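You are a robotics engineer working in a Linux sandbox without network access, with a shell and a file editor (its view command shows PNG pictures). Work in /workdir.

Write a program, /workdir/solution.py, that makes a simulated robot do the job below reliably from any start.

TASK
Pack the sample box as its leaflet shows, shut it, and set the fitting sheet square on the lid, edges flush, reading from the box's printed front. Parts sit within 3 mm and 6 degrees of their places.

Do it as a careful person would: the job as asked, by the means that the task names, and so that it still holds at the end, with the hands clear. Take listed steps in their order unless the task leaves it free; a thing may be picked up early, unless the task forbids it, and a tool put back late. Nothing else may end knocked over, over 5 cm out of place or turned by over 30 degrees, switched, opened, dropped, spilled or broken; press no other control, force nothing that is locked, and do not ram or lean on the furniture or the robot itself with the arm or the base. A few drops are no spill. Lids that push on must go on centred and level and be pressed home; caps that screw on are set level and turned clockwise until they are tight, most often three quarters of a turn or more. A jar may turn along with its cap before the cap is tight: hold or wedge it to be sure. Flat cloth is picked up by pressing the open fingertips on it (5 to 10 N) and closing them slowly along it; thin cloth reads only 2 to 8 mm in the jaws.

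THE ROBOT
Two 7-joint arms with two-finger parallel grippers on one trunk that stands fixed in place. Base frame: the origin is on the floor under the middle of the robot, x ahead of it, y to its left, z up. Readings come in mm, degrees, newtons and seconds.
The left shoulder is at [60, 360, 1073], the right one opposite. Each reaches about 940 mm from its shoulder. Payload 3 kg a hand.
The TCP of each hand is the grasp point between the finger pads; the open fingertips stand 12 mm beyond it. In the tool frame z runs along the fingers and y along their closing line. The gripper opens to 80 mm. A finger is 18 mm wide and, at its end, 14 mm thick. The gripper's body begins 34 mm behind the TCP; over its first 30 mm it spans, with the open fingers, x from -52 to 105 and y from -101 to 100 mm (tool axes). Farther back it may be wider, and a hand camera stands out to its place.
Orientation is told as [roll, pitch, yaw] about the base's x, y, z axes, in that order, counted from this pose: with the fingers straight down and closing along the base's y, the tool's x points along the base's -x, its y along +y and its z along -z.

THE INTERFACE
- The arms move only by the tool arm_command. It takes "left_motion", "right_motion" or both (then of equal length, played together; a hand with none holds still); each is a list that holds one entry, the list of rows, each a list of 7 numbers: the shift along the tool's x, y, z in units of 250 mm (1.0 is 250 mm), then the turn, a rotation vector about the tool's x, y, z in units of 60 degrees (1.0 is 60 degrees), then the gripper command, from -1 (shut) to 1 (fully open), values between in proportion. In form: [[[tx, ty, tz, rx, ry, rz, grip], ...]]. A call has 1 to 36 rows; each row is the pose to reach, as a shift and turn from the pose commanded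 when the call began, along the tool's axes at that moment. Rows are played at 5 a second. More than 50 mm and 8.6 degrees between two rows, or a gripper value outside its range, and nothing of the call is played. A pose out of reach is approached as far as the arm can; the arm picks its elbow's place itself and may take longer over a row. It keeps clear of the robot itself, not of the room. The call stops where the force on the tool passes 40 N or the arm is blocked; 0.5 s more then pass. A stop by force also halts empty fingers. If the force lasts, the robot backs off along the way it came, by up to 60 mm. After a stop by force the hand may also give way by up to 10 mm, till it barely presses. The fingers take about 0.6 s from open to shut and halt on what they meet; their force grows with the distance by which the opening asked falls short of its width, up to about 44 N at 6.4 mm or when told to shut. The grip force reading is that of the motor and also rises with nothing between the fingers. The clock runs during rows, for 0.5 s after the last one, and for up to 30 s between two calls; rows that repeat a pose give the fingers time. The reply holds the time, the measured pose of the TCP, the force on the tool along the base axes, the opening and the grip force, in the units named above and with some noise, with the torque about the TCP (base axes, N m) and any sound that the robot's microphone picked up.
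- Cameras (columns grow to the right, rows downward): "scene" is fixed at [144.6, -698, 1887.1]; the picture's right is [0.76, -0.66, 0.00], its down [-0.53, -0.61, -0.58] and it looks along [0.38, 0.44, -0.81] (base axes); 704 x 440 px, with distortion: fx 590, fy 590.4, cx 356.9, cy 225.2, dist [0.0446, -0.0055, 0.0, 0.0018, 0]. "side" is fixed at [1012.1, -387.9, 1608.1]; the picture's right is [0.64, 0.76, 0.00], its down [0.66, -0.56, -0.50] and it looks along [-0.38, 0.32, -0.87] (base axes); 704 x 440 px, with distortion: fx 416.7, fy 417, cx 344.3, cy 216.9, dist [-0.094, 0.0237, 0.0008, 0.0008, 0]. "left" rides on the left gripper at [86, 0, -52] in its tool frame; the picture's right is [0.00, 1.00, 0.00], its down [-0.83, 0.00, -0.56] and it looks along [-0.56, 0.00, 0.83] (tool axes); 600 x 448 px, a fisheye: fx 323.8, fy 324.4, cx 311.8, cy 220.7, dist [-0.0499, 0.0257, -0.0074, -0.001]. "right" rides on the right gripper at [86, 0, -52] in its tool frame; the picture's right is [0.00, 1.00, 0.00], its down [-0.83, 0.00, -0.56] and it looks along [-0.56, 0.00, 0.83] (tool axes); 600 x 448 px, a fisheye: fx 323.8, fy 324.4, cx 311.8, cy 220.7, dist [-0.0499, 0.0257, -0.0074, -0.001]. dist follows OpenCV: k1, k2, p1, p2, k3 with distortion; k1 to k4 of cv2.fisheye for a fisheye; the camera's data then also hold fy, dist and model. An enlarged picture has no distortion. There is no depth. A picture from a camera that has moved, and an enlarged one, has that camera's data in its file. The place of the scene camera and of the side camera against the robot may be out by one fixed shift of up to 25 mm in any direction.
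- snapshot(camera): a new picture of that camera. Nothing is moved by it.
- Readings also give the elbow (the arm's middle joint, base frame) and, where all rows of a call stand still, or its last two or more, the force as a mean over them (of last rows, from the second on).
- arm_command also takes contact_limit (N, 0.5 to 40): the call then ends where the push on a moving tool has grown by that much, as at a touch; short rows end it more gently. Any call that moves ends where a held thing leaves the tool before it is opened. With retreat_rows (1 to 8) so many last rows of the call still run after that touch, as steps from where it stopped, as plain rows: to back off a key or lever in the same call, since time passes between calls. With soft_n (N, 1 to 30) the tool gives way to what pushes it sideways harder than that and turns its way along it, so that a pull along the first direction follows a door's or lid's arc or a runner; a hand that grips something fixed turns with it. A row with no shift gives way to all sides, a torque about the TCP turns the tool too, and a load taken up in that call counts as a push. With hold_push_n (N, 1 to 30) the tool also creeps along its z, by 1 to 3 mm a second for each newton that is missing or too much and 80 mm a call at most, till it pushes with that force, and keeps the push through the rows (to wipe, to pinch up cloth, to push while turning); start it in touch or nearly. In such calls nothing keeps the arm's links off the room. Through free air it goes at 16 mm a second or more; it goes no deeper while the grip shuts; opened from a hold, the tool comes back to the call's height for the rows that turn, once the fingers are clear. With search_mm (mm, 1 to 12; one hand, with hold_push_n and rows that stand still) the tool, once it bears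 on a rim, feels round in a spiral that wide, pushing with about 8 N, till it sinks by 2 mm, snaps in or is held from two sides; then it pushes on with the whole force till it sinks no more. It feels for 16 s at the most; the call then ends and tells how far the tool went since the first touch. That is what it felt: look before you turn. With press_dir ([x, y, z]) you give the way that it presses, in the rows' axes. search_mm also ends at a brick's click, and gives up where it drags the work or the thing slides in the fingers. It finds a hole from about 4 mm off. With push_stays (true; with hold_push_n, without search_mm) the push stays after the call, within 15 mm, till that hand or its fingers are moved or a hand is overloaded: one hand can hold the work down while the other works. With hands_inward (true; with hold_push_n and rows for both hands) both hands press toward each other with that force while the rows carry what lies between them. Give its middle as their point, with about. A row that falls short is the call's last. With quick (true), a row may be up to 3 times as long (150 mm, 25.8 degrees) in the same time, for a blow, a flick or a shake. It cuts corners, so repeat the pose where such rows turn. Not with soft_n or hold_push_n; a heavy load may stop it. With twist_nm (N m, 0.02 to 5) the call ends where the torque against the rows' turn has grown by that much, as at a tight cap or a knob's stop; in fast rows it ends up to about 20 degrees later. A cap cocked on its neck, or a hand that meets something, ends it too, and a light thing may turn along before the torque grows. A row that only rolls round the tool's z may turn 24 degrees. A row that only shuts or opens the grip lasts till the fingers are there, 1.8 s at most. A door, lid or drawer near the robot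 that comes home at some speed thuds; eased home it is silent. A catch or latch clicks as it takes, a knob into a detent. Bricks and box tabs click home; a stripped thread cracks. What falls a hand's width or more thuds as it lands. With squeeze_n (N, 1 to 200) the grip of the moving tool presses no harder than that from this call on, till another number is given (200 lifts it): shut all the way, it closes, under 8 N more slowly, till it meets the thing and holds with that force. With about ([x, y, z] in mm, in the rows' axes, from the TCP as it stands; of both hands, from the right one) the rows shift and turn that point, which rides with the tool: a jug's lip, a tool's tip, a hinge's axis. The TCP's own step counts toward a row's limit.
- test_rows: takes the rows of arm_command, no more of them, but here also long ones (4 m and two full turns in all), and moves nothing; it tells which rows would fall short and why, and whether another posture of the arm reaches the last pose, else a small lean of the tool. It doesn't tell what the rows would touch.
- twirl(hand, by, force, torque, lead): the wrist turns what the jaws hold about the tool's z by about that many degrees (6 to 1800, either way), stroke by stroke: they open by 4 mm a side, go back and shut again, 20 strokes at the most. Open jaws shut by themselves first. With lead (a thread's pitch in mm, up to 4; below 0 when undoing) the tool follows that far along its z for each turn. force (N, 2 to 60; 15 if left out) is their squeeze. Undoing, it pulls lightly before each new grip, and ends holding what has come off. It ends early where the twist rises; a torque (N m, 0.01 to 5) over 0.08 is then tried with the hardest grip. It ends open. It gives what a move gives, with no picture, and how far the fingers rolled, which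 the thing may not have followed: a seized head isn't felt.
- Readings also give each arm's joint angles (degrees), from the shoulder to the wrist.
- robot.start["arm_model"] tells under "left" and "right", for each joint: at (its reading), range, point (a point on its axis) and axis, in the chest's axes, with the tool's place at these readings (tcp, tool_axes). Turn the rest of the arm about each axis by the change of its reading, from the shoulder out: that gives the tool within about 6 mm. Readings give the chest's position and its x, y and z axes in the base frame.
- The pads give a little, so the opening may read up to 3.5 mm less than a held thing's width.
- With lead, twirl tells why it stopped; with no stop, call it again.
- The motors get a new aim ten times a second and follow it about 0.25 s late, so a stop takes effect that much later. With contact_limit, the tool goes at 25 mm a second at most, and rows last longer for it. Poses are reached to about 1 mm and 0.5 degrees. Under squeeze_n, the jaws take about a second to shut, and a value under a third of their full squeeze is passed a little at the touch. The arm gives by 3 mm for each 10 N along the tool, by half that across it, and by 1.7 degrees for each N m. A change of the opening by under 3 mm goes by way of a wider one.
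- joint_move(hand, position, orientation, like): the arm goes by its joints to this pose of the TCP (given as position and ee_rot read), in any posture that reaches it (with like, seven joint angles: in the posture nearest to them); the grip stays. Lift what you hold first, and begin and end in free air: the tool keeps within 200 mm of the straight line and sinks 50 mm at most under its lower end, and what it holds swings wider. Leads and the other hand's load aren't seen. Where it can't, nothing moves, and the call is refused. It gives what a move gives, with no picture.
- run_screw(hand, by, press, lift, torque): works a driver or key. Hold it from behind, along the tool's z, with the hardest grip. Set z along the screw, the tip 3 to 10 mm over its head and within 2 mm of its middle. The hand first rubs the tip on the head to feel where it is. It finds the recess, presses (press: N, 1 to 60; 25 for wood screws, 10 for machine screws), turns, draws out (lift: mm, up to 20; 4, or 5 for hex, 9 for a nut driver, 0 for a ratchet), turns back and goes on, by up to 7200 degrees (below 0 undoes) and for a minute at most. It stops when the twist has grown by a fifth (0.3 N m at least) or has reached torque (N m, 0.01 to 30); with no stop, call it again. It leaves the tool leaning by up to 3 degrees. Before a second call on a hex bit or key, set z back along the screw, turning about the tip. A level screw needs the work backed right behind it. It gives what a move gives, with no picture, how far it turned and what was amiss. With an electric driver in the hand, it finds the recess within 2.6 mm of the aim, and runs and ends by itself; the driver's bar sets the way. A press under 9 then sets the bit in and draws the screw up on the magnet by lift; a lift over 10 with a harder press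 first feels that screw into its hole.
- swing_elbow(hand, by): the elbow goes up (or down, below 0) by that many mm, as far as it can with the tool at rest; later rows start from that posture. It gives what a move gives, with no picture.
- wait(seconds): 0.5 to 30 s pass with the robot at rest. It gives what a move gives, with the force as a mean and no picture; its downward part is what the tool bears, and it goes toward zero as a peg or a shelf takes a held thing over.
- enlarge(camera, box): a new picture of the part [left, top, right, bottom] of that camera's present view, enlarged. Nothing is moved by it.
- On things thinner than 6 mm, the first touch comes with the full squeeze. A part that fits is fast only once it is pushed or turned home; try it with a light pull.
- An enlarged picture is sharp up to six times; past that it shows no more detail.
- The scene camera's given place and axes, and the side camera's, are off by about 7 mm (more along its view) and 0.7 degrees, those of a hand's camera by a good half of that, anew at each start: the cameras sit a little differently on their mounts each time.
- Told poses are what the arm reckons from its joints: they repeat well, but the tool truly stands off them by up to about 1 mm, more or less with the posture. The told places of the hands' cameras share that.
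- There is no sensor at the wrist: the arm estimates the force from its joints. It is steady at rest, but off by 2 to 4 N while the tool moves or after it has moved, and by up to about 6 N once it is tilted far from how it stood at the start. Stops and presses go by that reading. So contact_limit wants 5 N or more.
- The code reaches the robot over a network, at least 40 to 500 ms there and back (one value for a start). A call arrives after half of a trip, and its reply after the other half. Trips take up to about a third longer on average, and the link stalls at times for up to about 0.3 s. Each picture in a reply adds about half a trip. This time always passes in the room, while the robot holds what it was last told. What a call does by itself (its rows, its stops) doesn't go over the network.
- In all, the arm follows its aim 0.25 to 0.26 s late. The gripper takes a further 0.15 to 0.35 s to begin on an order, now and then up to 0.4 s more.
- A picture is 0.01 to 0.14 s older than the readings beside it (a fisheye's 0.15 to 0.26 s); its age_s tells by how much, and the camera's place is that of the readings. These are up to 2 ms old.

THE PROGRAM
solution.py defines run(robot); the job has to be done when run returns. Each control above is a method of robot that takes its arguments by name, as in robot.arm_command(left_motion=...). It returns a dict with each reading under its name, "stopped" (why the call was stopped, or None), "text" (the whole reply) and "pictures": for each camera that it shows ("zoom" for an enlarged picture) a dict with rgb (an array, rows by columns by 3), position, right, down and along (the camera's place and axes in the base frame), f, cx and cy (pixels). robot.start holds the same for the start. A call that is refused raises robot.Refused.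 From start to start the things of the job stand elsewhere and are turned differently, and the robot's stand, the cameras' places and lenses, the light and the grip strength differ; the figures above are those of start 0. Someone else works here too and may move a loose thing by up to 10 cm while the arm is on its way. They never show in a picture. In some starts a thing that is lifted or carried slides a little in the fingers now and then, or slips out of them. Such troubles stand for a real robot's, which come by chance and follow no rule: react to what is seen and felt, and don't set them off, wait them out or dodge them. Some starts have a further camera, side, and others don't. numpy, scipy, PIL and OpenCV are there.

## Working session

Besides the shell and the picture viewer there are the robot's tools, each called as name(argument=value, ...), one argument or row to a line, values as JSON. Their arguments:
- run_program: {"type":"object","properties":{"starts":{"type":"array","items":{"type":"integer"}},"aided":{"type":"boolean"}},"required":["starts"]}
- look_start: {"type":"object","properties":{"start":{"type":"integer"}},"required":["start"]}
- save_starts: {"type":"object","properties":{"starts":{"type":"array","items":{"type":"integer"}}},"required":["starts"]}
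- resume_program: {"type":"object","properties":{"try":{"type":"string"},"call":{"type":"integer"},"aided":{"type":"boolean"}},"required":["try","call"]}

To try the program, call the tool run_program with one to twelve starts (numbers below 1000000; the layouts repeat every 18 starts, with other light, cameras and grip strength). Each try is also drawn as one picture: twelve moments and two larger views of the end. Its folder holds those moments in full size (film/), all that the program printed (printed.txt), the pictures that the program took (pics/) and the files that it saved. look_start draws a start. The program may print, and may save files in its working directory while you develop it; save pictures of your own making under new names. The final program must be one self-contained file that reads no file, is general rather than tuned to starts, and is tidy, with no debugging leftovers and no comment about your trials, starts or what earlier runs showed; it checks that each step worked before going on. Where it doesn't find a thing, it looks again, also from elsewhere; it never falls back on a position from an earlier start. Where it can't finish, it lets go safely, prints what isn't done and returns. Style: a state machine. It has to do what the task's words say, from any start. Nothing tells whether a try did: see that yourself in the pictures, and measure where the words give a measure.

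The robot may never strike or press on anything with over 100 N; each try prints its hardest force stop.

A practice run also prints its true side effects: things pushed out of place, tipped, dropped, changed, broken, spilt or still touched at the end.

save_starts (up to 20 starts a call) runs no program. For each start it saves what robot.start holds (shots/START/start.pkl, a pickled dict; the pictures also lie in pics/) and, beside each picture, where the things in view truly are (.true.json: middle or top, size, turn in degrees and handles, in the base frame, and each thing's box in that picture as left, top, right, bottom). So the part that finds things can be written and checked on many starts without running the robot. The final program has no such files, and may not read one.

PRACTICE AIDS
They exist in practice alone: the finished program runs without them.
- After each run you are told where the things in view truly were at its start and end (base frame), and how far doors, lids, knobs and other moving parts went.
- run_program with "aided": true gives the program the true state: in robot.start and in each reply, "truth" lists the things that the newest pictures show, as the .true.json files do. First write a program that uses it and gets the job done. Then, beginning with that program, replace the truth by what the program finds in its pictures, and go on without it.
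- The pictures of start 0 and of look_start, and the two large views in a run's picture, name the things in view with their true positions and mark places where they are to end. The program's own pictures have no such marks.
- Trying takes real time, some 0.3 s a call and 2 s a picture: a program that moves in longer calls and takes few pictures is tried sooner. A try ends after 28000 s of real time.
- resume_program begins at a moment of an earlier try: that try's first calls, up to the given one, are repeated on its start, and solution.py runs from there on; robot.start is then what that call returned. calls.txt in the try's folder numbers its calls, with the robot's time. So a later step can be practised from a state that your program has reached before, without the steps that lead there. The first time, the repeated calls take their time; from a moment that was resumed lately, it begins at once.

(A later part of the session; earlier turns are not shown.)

```bash
cd /workdir; ls; cat mk.sh; ls src exp tools runs; cat src/10_base.py
```

```text
__pycache__
build.py
exp
mk.sh
pics
runs
shots
solution.py
src
start0
tools
cd /workdir
python3 - "$@" <<'P'
import sys,glob
parts=[open(f).read().strip('\n') for f in sorted(glob.glob('src/*.py'))]
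open('build.py','w').write('\n\n\n'.join(parts)+'\n')
parts+=[open(f'exp/{n}.py').read().strip('\n') for n in sys.argv[1:]]
open('solution.py','w').write('\n\n\n'.join(parts)+'\n')
P
python3 -m py_compile solution.py
exp:
e1.py
e2.py
e3.py
e4.py
e5.py
lib.py

runs:
002_start0
003_start0
004_start0
005_start0
006_start0
007_start0
008_start1
008_start11
009_start1
009_start10
009_start13
009_start16
009_start17
009_start2
009_start3
009_start4
009_start6
009_start7

src:
10_base.py

tools:
cam.py
measure_box.py
mont.py
truth.py
"""Pack the sample box as its leaflet shows, shut it and square the fitting sheet on its lid.

Lengths are in mm and angles in degrees. Poses are 4 x 4 matrices. The box's frame lies on the
table under the middle of the box, with x toward the hinge and y to the left of someone who faces
the printed front.
"""
from dataclasses import dataclass, field

import cv2
import numpy as np
from scipy.optimize import least_squares
from scipy.spatial.transform import Rotation

HANDS = ("right", "left")


class Trouble(Exception):
    """A step that cannot be finished."""


# ---------------------------------------------------------------- geometry

def shift(x=0.0, y=0.0, z=0.0):
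    pose = np.eye(4)
    pose[:3, 3] = x, y, z
    return pose


def turn(x=0.0, y=0.0, z=0.0):
    """The rotation with this rotation vector."""
    pose = np.eye(4)
    pose[:3, :3] = Rotation.from_rotvec([x, y, z], degrees=True).as_matrix()
    return pose


def inverse(pose):
    back = np.eye(4)
    back[:3, :3] = pose[:3, :3].T
    back[:3, 3] = -pose[:3, :3].T @ pose[:3, 3]
    return back


def place_of(pose):
    return pose[:3, 3]


def turn_of(pose):
    only = pose.copy()
    only[:3, 3] = 0
    return only


def rotvec(pose):
    return Rotation.from_matrix(pose[:3, :3]).as_rotvec(degrees=True)


def carry(pose, points):
    return np.asarray(points, float) @ pose[:3, :3].T + pose[:3, 3]


def nudge(step):
    """The small motion with these three shifts and three turns."""
    return shift(*step[:3]) @ turn(*step[3:6])


def gap(a, b):
    """The distance and the angle between two poses."""
    between = inverse(a) @ b
    return np.linalg.norm(place_of(between)), np.linalg.norm(rotvec(between))


def heading(pose):
    return np.degrees(np.arctan2(pose[1, 0], pose[0, 0]))


def wrap(angle, period=360.0):
    return (angle + period / 2) % period - period / 2


def unit(vectors):
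    return vectors / np.maximum(np.linalg.norm(vectors, axis=-1, keepdims=True), 1e-9)


def sin(angle):
    return np.sin(np.radians(angle))


def cos(angle):
    return np.cos(np.radians(angle))


def cuboid(pose, x, y, z):
    """A cuboid, as its middle's pose and its half sizes, from its spans in the given frame."""
    spans = np.array([x, y, z], float)
    return pose @ shift(*spans.mean(1)), np.abs(spans[:, 1] - spans[:, 0]) / 2


def screened(eye, points, cuboids):
    """Which points have one of the cuboids between them and the eye."""
    hidden = np.zeros(points.shape[:-1], bool)
    for pose, half in cuboids:
        start = carry(inverse(pose), eye)
        way = (points - eye) @ pose[:3, :3]
        way[np.abs(way) < 1e-9] = 1e-9
        low, high = (-half - start) / way, (half - start) / way
        enter, leave = np.minimum(low, high).max(-1), np.maximum(low, high).min(-1)
        hidden |= (enter < leave) & (enter < 1) & (leave > 0)
    return hidden


# ---------------------------------------------------------------- the arms

FINGERS_DOWN = np.diag([-1.0, 1.0, -1.0, 1.0])
TIP = 12.0
FULL_OPENING = 80.0
WRIST_BACK, WRIST_ASIDE = 207.0, 88.0
LONGEST_REACH = 706.0
ROWS_A_CALL = 36


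def tool_pose(place, yaw=0.0, pitch=0.0, roll=0.0):
    """The tool pointing down, pitched about its closing line, rolled, and yawed."""
    return shift(*place) @ turn(z=yaw) @ turn(x=roll) @ turn(y=pitch) @ FINGERS_DOWN


def yaw_and_lean(pose):
    """Splits the tool's turn into a yaw and the lean that is left in the yawed frame."""
    whole = turn_of(pose) @ FINGERS_DOWN
    _, _, z, w = Rotation.from_matrix(whole[:3, :3]).as_quat()
    yaw = np.degrees(2 * np.arctan2(z, w))
    return yaw, rotvec(turn(z=-yaw) @ whole)


class Arm:
    """One arm: its readings, its reach and its moves."""

    def __init__(self, robot, name, readings):
        self.robot, self.name, self.readings = robot, name, readings
        self.side = 1 if name == "left" else -1
        self.jaws = self.opening
        chest = np.array(readings["chest position"], float)
        self.shoulder = chest + robot.start["arm_model"][name]["point"][0]

    @property
    def pose(self):
        pose = shift(*self.readings[self.name + "_position"])
        pose[:3, :3] = Rotation.from_euler("xyz", self.readings[self.name + "_ee_rot"], degrees=True).as_matrix()
        return pose @ FINGERS_DOWN

    @property
    def opening(self):
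        return self.readings[self.name + "_gripper_width"]

    @property
    def force(self):
        return np.array(self.readings[self.name + "_contact_force"], float)

    def wrist(self, pose):
        """Where the wrist's middle lies when it faces the shoulder."""
        axis = pose[:3, 2]
        hub = place_of(pose) - WRIST_BACK * axis
        inward = self.shoulder - hub
        return hub + WRIST_ASIDE * unit(inward - axis * (inward @ axis))

    def stretch(self, pose):
        return np.linalg.norm(self.wrist(pose) - self.shoulder)

    def middle_yaw(self, pose):
        """The tool's yaw at this place with the last joint in the middle of its range."""
        out = self.wrist(pose) - self.shoulder
        return np.degrees(np.arctan2(out[1], out[0])) - 45 * self.side

    def wind(self, pose):
        """About how far the last joint stands from the middle of its range."""
        return wrap(yaw_and_lean(pose)[0] - self.middle_yaw(pose))

    def reaches(self, pose):
        return self.stretch(pose) < LONGEST_REACH and abs(self.wind(pose)) < 150

    def line(self, start, end, step=45.0, swing=8.0):
        """Poses along a straight way; the yaw goes round the side that the last joint allows."""
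        yaws = [self.middle_yaw(pose) + self.wind(pose) for pose in (start, end)]
        if abs(wrap(yaws[1] - yaws[0])) < 25:
            yaws[1] = yaws[0] + wrap(yaws[1] - yaws[0])
        leans = [yaw_and_lean(pose)[1] for pose in (start, end)]
        angle = np.hypot(yaws[1] - yaws[0], 1.3 * np.linalg.norm(leans[1] - leans[0]))
        count = int(max(gap(start, end)[0] / step, angle / swing)) + 1

        def mix(pair, share):
            return pair[0] + (pair[1] - pair[0]) * share
        return [shift(*mix((place_of(start), place_of(end)), share)) @ turn(z=mix(yaws, share))
                @ turn(*mix(leans, share)) @ FINGERS_DOWN for share in np.arange(1, count + 1) / count]

    def way(self, stops, step=45.0, swing=8.0, start=None):
        poses, last = [], self.pose if start is None else start
        for stop in stops:
            poses += self.line(last, stop, step, swing)
            last = stop
        return poses

    def rows(self, poses, jaws):
        back = inverse(self.pose)
        return [[*(place_of(back @ pose) / 250).tolist(), *(rotvec(back @ pose) / 60).tolist(),
                 float(np.clip(width / 40 - 1, -1, 1))] for pose, width in zip(poses, jaws)]

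    def command(self, rows, **options):
        reply = self.robot.arm_command(**{self.name + "_motion": [rows]}, **options)
        self.readings.update(reply)
        return not reply["stopped"]

    def play(self, poses, jaws=None, **options):
        """Runs through the poses; tells whether the tool got to the last one."""
        jaws = list(np.broadcast_to(self.jaws if jaws is None else jaws, len(poses)))
        poses, jaws = poses + poses[-1:], jaws + jaws[-1:]
        for batch in np.array_split(np.arange(len(poses)), -(-len(poses) // ROWS_A_CALL)):
            distance, angle = gap(self.pose, poses[batch[0]])
            if distance > 49.5 or angle > 8.5:
                return False
            self.jaws = jaws[batch[-1]]
            if not self.command(self.rows([poses[i] for i in batch], [jaws[i] for i in batch]), **options):
                return False
        distance, angle = gap(self.pose, poses[-1])
        return distance < 6 and angle < 3

    def move(self, *stops, jaws=None, step=45.0, swing=7.5, **options):
        return self.play(self.way(stops, step, swing), jaws, **options)

    def settle(self, pose, within=0.3, angle=0.15):
        """Takes up what a move has left over."""
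        for _ in range(3):
            distance, off = gap(self.pose, pose)
            if distance < within and off < angle or not self.move(pose):
                return

    def grip(self, width, **options):
        self.jaws = width
        return self.command([[0.0] * 6 + [float(np.clip(width / 40 - 1, -1, 1))]] * 2, **options)

    def can_follow(self, stops):
        """Asks the robot whether the arm can go through these poses from where it is."""
        poses = self.way(stops, 400.0, 40.0)[:ROWS_A_CALL]
        try:
            reply = self.robot.test_rows(**{self.name + "_motion": [self.rows(poses, [self.jaws] * len(poses))]})
        except self.robot.Refused:
            return False
        return "fall short" not in reply["text"]

    def rest(self, seconds=0.5):
        self.readings.update(self.robot.wait(seconds=seconds))
```

```bash
cd /workdir; cat exp/e5.py; cat tools/cam.py tools/truth.py tools/mont.py; for d in runs/009_start*; do echo $d; grep -c . $d/printed.txt; grep -i short $d/printed.txt | head -3; done
```

```text
import json
CAMP=np.array([86.,0,-52])
def run(robot):
    rd=dict(robot.start); A={h:Arm(robot,h,rd) for h in HANDS}; T={}
    def note(r):
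        for t in r.get('truth',[]): T[t['name']]=t
    note(rd)
    def save(h,z,key,name):
        note(z); p=z['pictures'][key]; cv2.imwrite(name+'.png',p['rgb'][:,:,::-1])
        d={k:(v.tolist() if hasattr(v,'tolist') else v) for k,v in p.items() if k!='rgb'}
        d['tool']=A[h].pose.tolist(); d['width']=A[h].opening; json.dump(d,open(name+'.json','w'))
    def view(h,cam,yaw,tilt,name,zoom=None):
        a=A[h]; Q=tool_pose([0,0,0],yaw,34.2-tilt); Q=shift(*(np.array(cam)-carry(Q,CAMP)))@Q
        while a.stretch(Q)>690: Q=shift(*(5*unit((a.shoulder-a.wrist(Q))*[1,1,0])))@Q
        if not a.move(Q): print(name,'short',gap(a.pose,Q),a.wind(Q),rd[h+'_joint angles'],rd['text'][:200].split('time_s')[0])
        if zoom: save(h,robot.enlarge(camera=h,box=zoom),'zoom',name)
        elif name: save(h,robot.snapshot(camera=h),h,name)
    view('left',[330,400,1150],0,34.2,None)
    view('right',[430,-130,1180],0,22,'R0')
    t=T['white sample box']; yaw=t['yaw']+90; Bx=shift(*t['centre'][:2],730)@turn(z=yaw)
    for i,(x,y,z,yw,tl) in enumerate([(0,20,330,-45,22),(-70,-30,320,0,10),(-70,-280,330,10,10),(50,-330,330,90,20),(180,-250,350,160,0),(110,-80,340,195,8)]):
        view('right',carry(Bx,[x,y,z]),yaw+yw,tl,'R%d'%(i+1))
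    rng=np.random.default_rng(int(t['centre'][0]))
    for i,n in enumerate(['sample rail',*rng.choice(['large show block','medium show block','small show block','orange seal pack'],2,replace=False),rng.choice(['yellow grease pot','white cap pot'])]):
        p=np.array(T[n]['centre']); yw=T[n]['yaw']
        if not n.endswith('pot'): yw=wrap(yw-70,180)+70
        else: yw=60
        view('right',p+carry(turn(z=yw),[-90,0,255]),yw,20,'Z%d'%i,[212,120,412,320])
    view('right',[330,-400,1150],0,34.2,None)
    for i,(x,y,z,yw,tl) in enumerate([(-80,10,320,10,12),(-90,230,330,0,12),(20,280,330,-90,22),(110,130,340,-175,8)]):
        view('left',carry(Bx,[x,y,z]),yaw+yw,tl,'L%d'%i)
    json.dump(T,open('T.json','w'))
import numpy as np, cv2, json
def loadpic(path):
    c=json.load(open(path+'.json')); c['rgb']=cv2.imread(path+'.png')[:,:,::-1].copy(); return c
def project(c,P):
    P=np.asarray(P,float); R=np.array([c['right'],c['down'],c['along']],float)
    q=(P-np.array(c['position']))@R.T
    x=q[...,0]/q[...,2]; y=q[...,1]/q[...,2]
    m=c.get('model')
    if m=='fisheye':
        rr=np.hypot(q[...,0],q[...,1]); th=np.arctan2(rr,q[...,2]); k=c['dist']
        td=th*(1+k[0]*th**2+k[1]*th**4+k[2]*th**6+k[3]*th**8)
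        x=q[...,0]/np.maximum(rr,1e-9)*td; y=q[...,1]/np.maximum(rr,1e-9)*td
    elif m=='radial':
        k1,k2,p1,p2,k3=c['dist']; r2=x*x+y*y; s=1+k1*r2+k2*r2**2+k3*r2**3
        x,y=x*s+2*p1*x*y+p2*(r2+2*x*x),y*s+p1*(r2+2*y*y)+2*p2*x*y
    return np.stack([c['f']*x+c['cx'],c.get('fy',c['f'])*y+c['cy']],-1)
def ortho(c,ctr,yaw,z,hx,hy,res=1):
    # image up = +x(local), image left = +y(local)
    u=np.arange(hx,-hx,-res); v=np.arange(hy,-hy,-res)
    U,V=np.meshgrid(u,v,indexing='ij'); a=np.radians(yaw)
    P=np.stack([ctr[0]+U*np.cos(a)-V*np.sin(a),ctr[1]+U*np.sin(a)+V*np.cos(a),np.full_like(U,z,float)],-1)
    p=project(c,P).astype(np.float32)
    return cv2.remap(c['rgb'],p[...,0],p[...,1],cv2.INTER_CUBIC)
import json,glob,pickle
def truth(s):
    T={}
    for f in glob.glob(f'/workdir/shots/{s}/pics/*.true.json'):
        for t in json.load(open(f))['things']:
            T.setdefault(t['name'],t)
    return T
def start(s): return pickle.load(open(f'/workdir/shots/{s}/start.pkl','rb'))
import sys,cv2,numpy as np
out,cols,sc=sys.argv[1],int(sys.argv[2]),float(sys.argv[3])
ims=[cv2.imread(f) for f in sys.argv[4:]]
ims=[cv2.resize(i,None,fx=sc,fy=sc,interpolation=cv2.INTER_AREA if sc<1 else cv2.INTER_CUBIC) for i in ims]
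H=max(i.shape[0] for i in ims);W=max(i.shape[1] for i in ims)
ims=[cv2.copyMakeBorder(i,0,H-i.shape[0],0,W-i.shape[1],0) for i in ims]
for i,f in zip(ims,sys.argv[4:]): cv2.putText(i,f.split('/')[-1][:-4],(4,14),0,.45,(255,0,255),1)
while len(ims)%cols: ims.append(ims[0]*0)
cv2.imwrite(out,np.vstack([np.hstack(ims[k:k+cols]) for k in range(0,len(ims),cols)]))
runs/009_start1
0
runs/009_start10
0
runs/009_start13
0
runs/009_start16
0
runs/009_start17
0
runs/009_start2
0
runs/009_start3
0
runs/009_start4
0
runs/009_start6
0
runs/009_start7
0
```

```bash
cd /workdir; cat tools/measure_box.py; cat exp/lib.py exp/e3.py exp/e4.py; cat runs/009_start3/T.json | python3 -m json.tool --compact | head -c 3500; rm -f /tmp/a.png; python3 tools/mont.py /tmp/a.png 3 1 runs/009_start3/R{0,1,2,3,4,5}.png
```

```text
import sys; sys.path.insert(0,'tools')
from cam import *
from scipy.spatial.transform import Rotation as Rot
from scipy.optimize import least_squares
from scipy.ndimage import map_coordinates
run=sys.argv[1]
pics=[loadpic(f'{run}/box{i}') for i in range(6)]
t=[q for q in pics[0]['truth'] if q['name']=='white sample box'][0]
names=['cx','cy','cz','rx','ry','rz','bx','by','bz','yaw','wall','hx','hy','zf','zp']
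P=dict(cx=0,cy=0,cz=0,rx=0,ry=0,rz=0,bx=t['centre'][0],by=t['centre'][1],bz=730,yaw=t['yaw']+90,wall=2.5,hx=76,hy=107,zf=18,zp=6)
pk={'rail':(46,0,12,72),'large':(0,60,24,33),'med':(0,-12,19,27),'small':(0,-72,15,21),'or':(-48,0,16,27),'yel':(-48,63,18,0),'wh':(-48,-63,15,0)}
for k,v in pk.items():
    for a,b in zip('xyab',v): P[k+a]=b
keys=[k for k in P if k not in('yelb','whb')]
def cam(c,P):
    R=np.array([c['right'],c['down'],c['along']]); d=dict(c)
    d['position']=np.array(c['position'])+R.T@[P['cx'],P['cy'],P['cz']]
    R=Rot.from_rotvec([P['rx'],P['ry'],P['rz']],degrees=True).as_matrix()@R
    d['right'],d['down'],d['along']=R; return d
def W(P,q):
    return q@Rot.from_euler('z',P['yaw'],degrees=True).as_matrix().T+[P['bx'],P['by'],P['bz']]
def rect(x,y,a,b,z,n=10):
    s=np.linspace(-.8,.8,n); o=np.ones(n)
    p=np.concatenate([np.c_[a*o,b*s],np.c_[-a*o,b*s],np.c_[a*s,b*o],np.c_[a*s,-b*o]])+[x,y]
    nn=np.concatenate([np.c_[o,0*o],np.c_[-o,0*o],np.c_[0*o,o],np.c_[0*o,-o]])
    return np.c_[p,np.full(len(p),z)],np.c_[nn,np.zeros(len(p))]
def circ(x,y,a,z,n=24):
    s=np.arange(n)*2*np.pi/n; nn=np.c_[np.cos(s),np.sin(s),0*s]; return nn*a+[x,y,z],nn
def edges(P):
    L=[]
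    for k in pk:
        for kind,z in(('top',P['zf']),('floor',P['zp'])):
            p,n=rect(P[k+'x'],P[k+'y'],P[k+'a'],P[k+'b'],z) if pk[k][3] else circ(P[k+'x'],P[k+'y'],P[k+'a'],z)
            L.append((kind,p,n))
    L.append(('foam',*rect(0,0,P['hx']-P['wall'],P['hy']-P['wall'],P['zf'],20)))
    L.append(('rimin',*rect(0,0,P['hx']-P['wall'],P['hy']-P['wall'],58,20)))
    L.append(('rimout',*rect(0,0,P['hx'],P['hy'],58,20)))
    return np.concatenate([[k]*len(p) for k,p,n in L]),np.concatenate([p for k,p,n in L]),np.concatenate([n for k,p,n in L])
for it,rad in enumerate([25,18,12,8,5,4,3,3]):
    obs=[]
    kind,p,n=edges(P)
    for c in pics:
        d=cam(c,P); eye=(d['position']-W(P,np.zeros(3)))@Rot.from_euler('z',P['yaw'],degrees=True).as_matrix()
        face=((eye-p)*n).sum(1)/np.linalg.norm(eye-p,axis=1)
        at=p+(eye-p)*((58-p[:,2])/(eye[2]-p[:,2]))[:,None]
        ins=(abs(at[:,0])<72.5)&(abs(at[:,1])<103.5)
        ok=((kind=='top')&(face>0.02)|(kind=='floor')&(face<-.02)|(kind=='foam')&(face<-.05))&ins|(kind=='rimin')&(face>.03)|(kind=='rimout')&(face<-.03)
        u=project(d,W(P,p)); tg=project(d,W(P,p+np.cross(n,[0,0,1])*.1))-u; N=np.c_[tg[:,1],-tg[:,0]]; N/=np.linalg.norm(N,axis=1)[:,None]
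        N*=np.sign(((project(d,W(P,p+n*.1))-u)*N).sum(1))[:,None]
        im=cv2.GaussianBlur(c['rgb'].astype(np.float32),(0,0),.7)
        s=np.arange(-rad-1,rad+1.01,.5); q=u[:,None]+s[None,:,None]*N[:,None]
        def samp(ch): return map_coordinates(ch,[q[...,1],q[...,0]],order=1,mode='nearest')
        G=samp(im[...,1]-im[...,2]); L=samp(im.mean(2))
        pr=np.where(((kind=='top')|(kind=='floor'))[:,None],-samp(im[...,1]) if rad<6 else -G,np.where((kind=='rimout')[:,None],-L,L))
        g=pr[:,2:]-pr[:,:-2]; j=g[:,1:-1].argmax(1)+1; i=np.arange(len(j))
        a,b,cc=g[i,j-1],g[i,j],g[i,j+1]; off=s[j+1]+.5*np.clip(.5*(a-cc)/(a-2*b+cc-1e-9),-1,1)
        ok&=(b>4)&(u.min(1)>5)&(u.max(1)<595)
        obs.append((np.where(ok)[0],(u+off[:,None]*N)[ok],N[ok]))
    free=keys if it>1 else names[:10]
    def res(x):
        Q=dict(P); Q.update(zip(free,x)); _,p,_=edges(Q)
        r=[((project(cam(c,Q),W(Q,p[i]))-m)*N).sum(1) for c,(i,m,N) in zip(pics,obs)]
        return np.concatenate(r+[[Q['cx']/5,Q['cy']/5,Q['cz']/5,(Q['hx']-76)*10,(Q['hy']-107)*10]])
    o=least_squares(res,[P[k] for k in free],loss='cauchy',f_scale=rad/5); P.update(zip(free,o.x))
    print(it,len(o.fun),np.median(abs(o.fun)).round(2))
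print({k:round(float(v),2) for k,v in P.items()}); print(t)
for c,(i,m,N) in zip(pics,obs):
    _,p,_=edges(P); r=((project(cam(c,P),W(P,p[i]))-m)*N).sum(1); print([(k,round(float(np.median(r[kind[i]==k])),2)) for k in np.unique(kind[i]).tolist()],np.median(abs(r)).round(2))
json.dump({k:float(v) for k,v in P.items()},open(run+'/fit.json','w'))
import numpy as np, cv2, json
from scipy.spatial.transform import Rotation as Rot
R0=np.diag([-1.,1,-1])
CAMP=np.array([86.,0,-52]); CAMR=np.array([[0,1,0],[-.827,0,-.5622],[-.5622,0,.827]])
def E(r,p,y): return Rot.from_euler('xyz',[r,p,y],degrees=True).as_matrix()@R0
def RZ(a): return Rot.from_euler('z',a,degrees=True).as_matrix()
def RX(a): return Rot.from_euler('x',a,degrees=True).as_matrix()
def RY(a): return Rot.from_euler('y',a,degrees=True).as_matrix()
class B:
    def __init__(s,robot):
        s.robot=robot; s.r=robot.start; s.g={h:robot.start[h+'_gripper_width']/40-1 for h in('left','right')}; s.T={}; s.note(s.r); s.n=0
    def note(s,r):
        for t in r.get('truth',[]) or []: s.T[t['name']]=t
    def pose(s,h): return np.array(s.r[h+'_position'],float), E(*s.r[h+'_ee_rot'])
    def path(s,h,pts,step=40,turn=8,hold=1,**kw):
        p0,Ra=s.pose(h); rows=[]; pp,Rp,gp=p0,Ra,s.g[h]
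        for q in pts:
            p=np.array(q[0],float); R=q[1] if q[1] is not None else Rp; g=gp if len(q)<3 else q[2]/40-1
            w=Rot.from_matrix(Rp.T@R).as_rotvec(degrees=True)
            n=int(max(np.linalg.norm(p-pp)/step,np.linalg.norm(w)/turn))+1
            for k in range(1,n+1):
                Rk=Rp@Rot.from_rotvec(w*k/n,degrees=True).as_matrix(); pk=pp+(p-pp)*k/n
                rows.append((pk,Rk,gp+(g-gp)*k/n))
            pp,Rp,gp=p,R,g
        rows+=[rows[-1]]*hold
        while rows:
            ch,rows=rows[:20 if len(rows)>36 else 36],rows[20 if len(rows)>36 else 36:]
            p0,Ra=s.pose(h)
            M=[[float(x) for x in (*(Ra.T@(p-p0)/250),*(Rot.from_matrix(Ra.T@R).as_rotvec(degrees=True)/60),min(1,max(-1,g)))] for p,R,g in ch]
            s.r=s.robot.arm_command(**{h+'_motion':[M]},**kw); s.g[h]=ch[-1][2]
            if s.r['stopped']: print('STOP',s.r['stopped']); break
        return s.r
    def move(s,h,p,R=None,g=None,**kw):
        return s.path(h,[(p,R) if g is None else (p,R,g)],**kw)
    def grip(s,h,w,**kw):
        s.g[h]=w/40-1
        s.r=s.robot.arm_command(**{h+'_motion':[[[0,0,0,0,0,0,s.g[h]]]*2]},**kw); return s.r
    def show(s,h,tag=''):
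        r=s.r; print(tag,'t',r['time_s'],r[h+'_position'],r[h+'_ee_rot'],'F',r[h+'_contact_force'],'M',r[h+'_moment'],'w',r[h+'_gripper_width'],r[h+'_gripper_force'],{k:v for k,v in r.items() if 'sound' in k or 'heard' in k})
    def campose(s,target,dist,yaw,tilt,roll=0):
        R=RZ(yaw)@RX(roll)@RY(34.2-tilt)@R0
        c=np.array(target,float)-dist*(R@CAMR[2]); return c-R@CAMP,R
    def zoom(s,h,box,name=None):
        z=s.robot.enlarge(camera=h,box=[int(b) for b in box]); s.note(z); p=z['pictures']['zoom']; s.save(p,h,name,z); return p
    def snap(s,h,name=None):
        z=s.robot.snapshot(camera=h); s.note(z); p=z['pictures'][h]; s.save(p,h,name,z); return p
    def zoomat(s,h,P,half,name=None):
        if h in('left','right'):
            p,R=s.pose(h); q=CAMR@(R.T@(np.array(P)-p)-CAMP); c=s.robot.start['pictures'][h]
            rr=np.hypot(q[0],q[1]); th=np.arctan2(rr,q[2]); u=np.array([c['cx'],c['cy']])+c['f']*th*q[:2]/max(rr,1e-6)
        else:
            c=CAMS[h]; q=np.array([c['right'],c['down'],c['along']])@(np.array(P)-c['position']); u=np.array([c['cx'],c['cy']])+c['f']*q[:2]/q[2]
        k=c['f']*half/np.linalg.norm(q); H,W=c['rgb'].shape[:2]
        return s.zoom(h,[max(0,u[0]-k),max(0,u[1]-k),min(W,u[0]+k),min(H,u[1]+k)],name)
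    def save(s,p,h,name,z):
        if not name: return
        cv2.imwrite(name+'.png',p['rgb'][:,:,::-1])
        d={k:(v.tolist() if hasattr(v,'tolist') else v) for k,v in p.items() if k!='rgb'}
        if h in('left','right'): d['tcp']=s.r[h+'_position']; d['rot']=s.r[h+'_ee_rot']; d['width']=s.r[h+'_gripper_width']
        d['truth']=z.get('truth')
        json.dump(d,open(name+'.json','w'))
CAMS={}
def boxframe(b):
    t=b.T['white sample box']; R=RZ(t['yaw']+90); c=np.array([*t['centre'][:2],730.]); return c,R,t['yaw']+90
def run(robot):
    b=B(robot); CAMS.update(robot.start['pictures'])
    c,R,yaw=boxframe(b)
    def lidpt(a,r,off,y):
        a=np.radians(a); return c+R@np.array([76-r*np.cos(a)+off*np.sin(a),y,58+r*np.sin(a)+off*np.cos(a)])
    def lid(tag):
        b.snap('side'); print(tag,'lid',b.T['sample box lid']['now'],b.T['white sample box']['centre'],b.T['white sample box']['yaw'],b.r.get('heard'))
    def sheet(tag,name=None):
        b.snap('left',name); t=b.T['fitting sheet']; print(tag,t['centre'],t['yaw'],t['tilt'],b.r['left_contact_force'],b.r['left_gripper_width'])
    def Q(a): return R@RY(np.clip(a-90,-35,35))@E(0,86,90)
    b.move('right',[450,-380,1000],E(0,0,0))
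    b.path('left',[([600,250,1000],R@E(0,20,45),50),(lidpt(150,120,0,150)+[0,0,60],Q(150),50),(lidpt(150,120,0,150),Q(150),50)])
    b.path('left',[(lidpt(150,120,0,107),Q(150))],step=15); b.snap('left','l0'); lid('in')
    b.grip('left',30)
    a0=150
    for a1 in[85,75,55,47]:
        b.path('left',[(lidpt(a,120,0,107),Q(a),30 if a>125 or a<55 else 10) for a in np.linspace(a0,a1,2+int(abs(a0-a1)/5))],step=15); lid('pushed %d'%a1)
        b.grip('left',80); robot.wait(seconds=5); lid('left'); a0=a1
        b.grip('left',30)
    b.path('left',[(lidpt(a,120,0,107),Q(a),30) for a in np.linspace(a0,25,6)],step=10); lid('low')
    b.move('left',lidpt(25,120,0,140),step=10); lid('out')
    b.move('left',lidpt(25,120,0,140)+[0,0,120])
    # sheet
    t=b.T['fitting sheet']; S=RZ(t['yaw']); sc=np.array([*t['centre'][:2],765.])
    def hp(edge,S,th,w,zc=2):
        Q=S@RY(-(90-th))@E(0,0,-90); up=S@np.array([np.sin(np.radians(th)),0,np.cos(np.radians(th))])
        return edge+up*w/2-Q[:,2]*zc,Q,w
    def edge(phi,d=8): return sc+S@np.array([72-(177-d)*np.cos(np.radians(phi)),0,(177-d)*np.sin(np.radians(phi))])
    p,q,w=hp(edge(0)+S@[-35,0,-3],S,42,80,-8)
    b.path('left',[([600,200,1000],E(0,0,0),80),(p+[0,0,120],q,80)]); print(b.r['left_joint angles'])
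    b.r=robot.swing_elbow(hand='left',by=-200); print(b.r['left_joint angles'])
    b.path('left',[(p,q)],step=15); b.show('left')
    b.path('left',[hp(edge(0)+[0,0,-2.5],S,42,80,-8)],step=8); sheet('under','s1')
    for i,(f,th,w) in enumerate([(2,40,80),(6,33,70),(10,26,56),(14,20,40),(18,19,20),(20,20,8)]):
        b.path('left',[hp(edge(f),S,th,w,-8)],step=5,turn=3); sheet('lift %d'%f,'t%d'%i)
    b.path('left',[hp(edge(20),S,20,0,-8)],step=2); b.grip('left',0); sheet('shut'); print(b.r['left_joint angles'])
    p,q=b.pose('left'); b.move('left',p+[0,0,100],step=15); sheet('up','t6')
def run(robot):
    robot.start=robot.wait(seconds=.5); robot.start['pictures']={h:robot.snapshot(camera=h)['pictures'][h] for h in('left','side')}
    b=B(robot); CAMS.update(robot.start['pictures']); b.snap('side'); b.g['left']=-1
    def sheet(tag,name=None):
        b.snap('left',name); t=b.T['fitting sheet']; print(tag,t['centre'],t['yaw'],t['tilt'],b.T['white sample box']['centre'],b.r['left_contact_force'],b.r['left_gripper_width'],b.r['left_position'],b.r.get('heard'))
    def hp(edge,S,th,w,zc=2):
        Q=S@RY(-(90-th))@E(0,0,-90); up=S@np.array([np.sin(np.radians(th)),0,np.cos(np.radians(th))])
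        return edge+up*w/2-Q[:,2]*zc,Q,w
    c,R,yaw=boxframe(b); S2=R@RZ(-90); lc=c+[0,0,61]
    p,q=b.pose('left'); t=b.T['fitting sheet']; L=q.T@(np.array(t['centre'])-p); print('in hand',L)
    D=L[2]+8+105
    def edge2(phi): return lc+S2@np.array([103-D*np.cos(np.radians(phi)),0,D*np.sin(np.radians(phi))])
    b.path('left',[hp(np.array([520,150,1010.]),RZ(0),60,0,-8)],step=30,turn=6); print(b.r['left_joint angles'])
    b.path('left',[hp(np.array([620,100,1010.]),S2,60,0,-8)],step=30,turn=6); print(b.r['left_joint angles'])
    b.path('left',[hp(edge2(17)+[0,0,30],S2,17,0,-8)],step=20,turn=5); print(b.r['left_joint angles']); sheet('above','t0')
    b.path('left',[hp(edge2(17)+[0,0,1],S2,17,0,-8)],step=8); sheet('down','t1')
    for i,(f,th,w) in enumerate([(17,17,8),(13,20,40),(10,26,66),(8.5,36,80)]):
        b.path('left',[hp(edge2(f),S2,th,w,-8)],step=5,turn=3); sheet('lower %d'%f,'u%d'%i)
    for i in range(3):
        p,q=b.pose('left'); b.move('left',p+S2@[-12,0,0],step=3); sheet('out','v%d'%i)
    b.path('left',[(p+S2@[-25,0,90],q),(lc+[0,0,120],R@E(0,0,-90),60)]);  b.path('left',[(lc+[0,0,120],R@E(0,0,0),80),(lc+[0,0,20],R@E(0,0,0),80)])
    b.move('left',lc+[0,0,5],step=1,contact_limit=5); sheet('pressed')
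    p,q=b.pose('left'); b.move('left',p+[6,0,0],RZ(3)@q,step=2,turn=1); sheet('drag 6,0,3')
    p,q=b.pose('left'); b.move('left',p+[0,6,0],q,step=2,turn=1); sheet('drag 0,6,0')
    p,q=b.pose('left'); b.move('left',p+[0,0,-1],q,step=2,turn=1); sheet('more')
    p,q=b.pose('left'); b.move('left',p+[-10,0,0],q,step=2,turn=1); sheet('drag -10,0,0')
    p,q=b.pose('left'); b.move('left',p+[0,0,100]); sheet('end','w')
{"white sample box":{"name":"white sample box","centre":[579.0,-33.0,759.0],"size":[214.0,152.0,58.0],"yaw":-92.0,"tilt":0,"foot_top_z":[730.0,788.0]},"sample rail":{"name":"sample rail","centre":[772.0,-231.0,740.0],"size":[140.0,20.0,20.0],"yaw":-19.0,"tilt":0,"foot_top_z":[730.0,750.0]},"large show block":{"name":"large show block","centre":[655.0,-207.0,743.0],"size":[62.0,44.0,26.0],"yaw":-68.0,"tilt":0,"foot_top_z":[730.0,756.0]},"medium show block":{"name":"medium show block","centre":[628.0,-340.0,741.0],"size":[50.0,34.0,23.0],"yaw":100.0,"tilt":0,"foot_top_z":[730.0,753.0]},"small show block":{"name":"small show block","centre":[767.0,10.0,740.0],"size":[38.0,26.0,20.0],"yaw":89.0,"tilt":0,"foot_top_z":[730.0,750.0]},"yellow grease pot":{"name":"yellow grease pot","centre":[482.0,-233.0,744.0],"size":[32.0,32.0,28.0],"yaw":-100.0,"tilt":0,"foot_top_z":[730.0,758.0]},"white cap pot":{"name":"white cap pot","centre":[507.0,-377.0,743.0],"size":[26.0,26.0,26.0],"yaw":55.0,"tilt":0,"foot_top_z":[730.0,756.0]},"orange seal pack":{"name":"orange seal pack","centre":[557.0,-210.0,742.0],"size":[50.0,28.0,24.0],"yaw":-161.0,"tilt":0,"foot_top_z":[730.0,754.0]},"fitting sheet":{"name":"fitting sheet","centre":[750.0,175.0,765.0],"size":[210.0,148.0,1.0],"yaw":-3.0,"tilt":0,"foot_top_z":[765.0,766.0]},"blue camera head":{"name":"blue camera head","centre":[572.0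,-438.0,779.0],"size":[40.0,40.0,74.0],"yaw":-90.0,"tilt":0,"foot_top_z":[742.0,816.0]},"green magnet head":{"name":"green magnet head","centre":[634.0,-438.0,781.0],"size":[40.0,40.0,70.0],"yaw":-90.0,"tilt":0,"foot_top_z":[746.0,816.0]},"red probe head":{"name":"red probe head","centre":[696.0,-438.0,775.0],"size":[40.0,40.0,81.0],"yaw":-90.0,"tilt":0,"foot_top_z":[735.0,816.0]},"tool block":{"name":"tool block","centre":[665.0,-438.0,763.0],"size":[54.0,250.0,66.0],"yaw":-90.0,"tilt":0,"foot_top_z":[730.0,796.0]},"sample box lid":{"name":"sample box lid","centre":[725.0,-38.0,827.0],"handles":[[785.0,-39.0,862.0]],"moves":"turns","axis":[0.03,1.0,0.0],"pivot":[655.0,-36.0,788.0],"now":150.0,"shut_open":[0.0,150.0]},"sheet rest":{"name":"sheet rest","centre":[750.0,175.0,747.0],"size":[85.0,145.0,35.0],"yaw":-87.0,"tilt":0,"foot_top_z":[730.0,765.0]},"yellow nozzle head":{"name":"yellow nozzle head","centre":[758.0,-438.0,776.0],"size":[40.0,40.0,80.0],"yaw":-90.0,"tilt":0,"foot_top_z":[736.0,816.0]},"sample box leaflet":{"name":"sample box leaflet","centre":[1000.0,-144.0,863.0],"size":[420.0,193.0,265.0],"yaw":-90.0,"tilt":0,"foot_top_z":[730.0,995.0]},"dock post":{"name":"dock post","centre":[645.0,-528.0,775.0],"size":[32.0,44.0,90.0],"yaw":-94.0,"tilt":0,"foot_top_z":[730.0,820.0]},"red tape gun":{"name":"red tape gun","centre":[709.0,495.0,759.0],"size":[307.0,125.0,58.0],"yaw":10.0,"tilt":0,"foot_top_z":[730.0,788.0],"handles":[[620.0,462.0,759.0]]}}
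```

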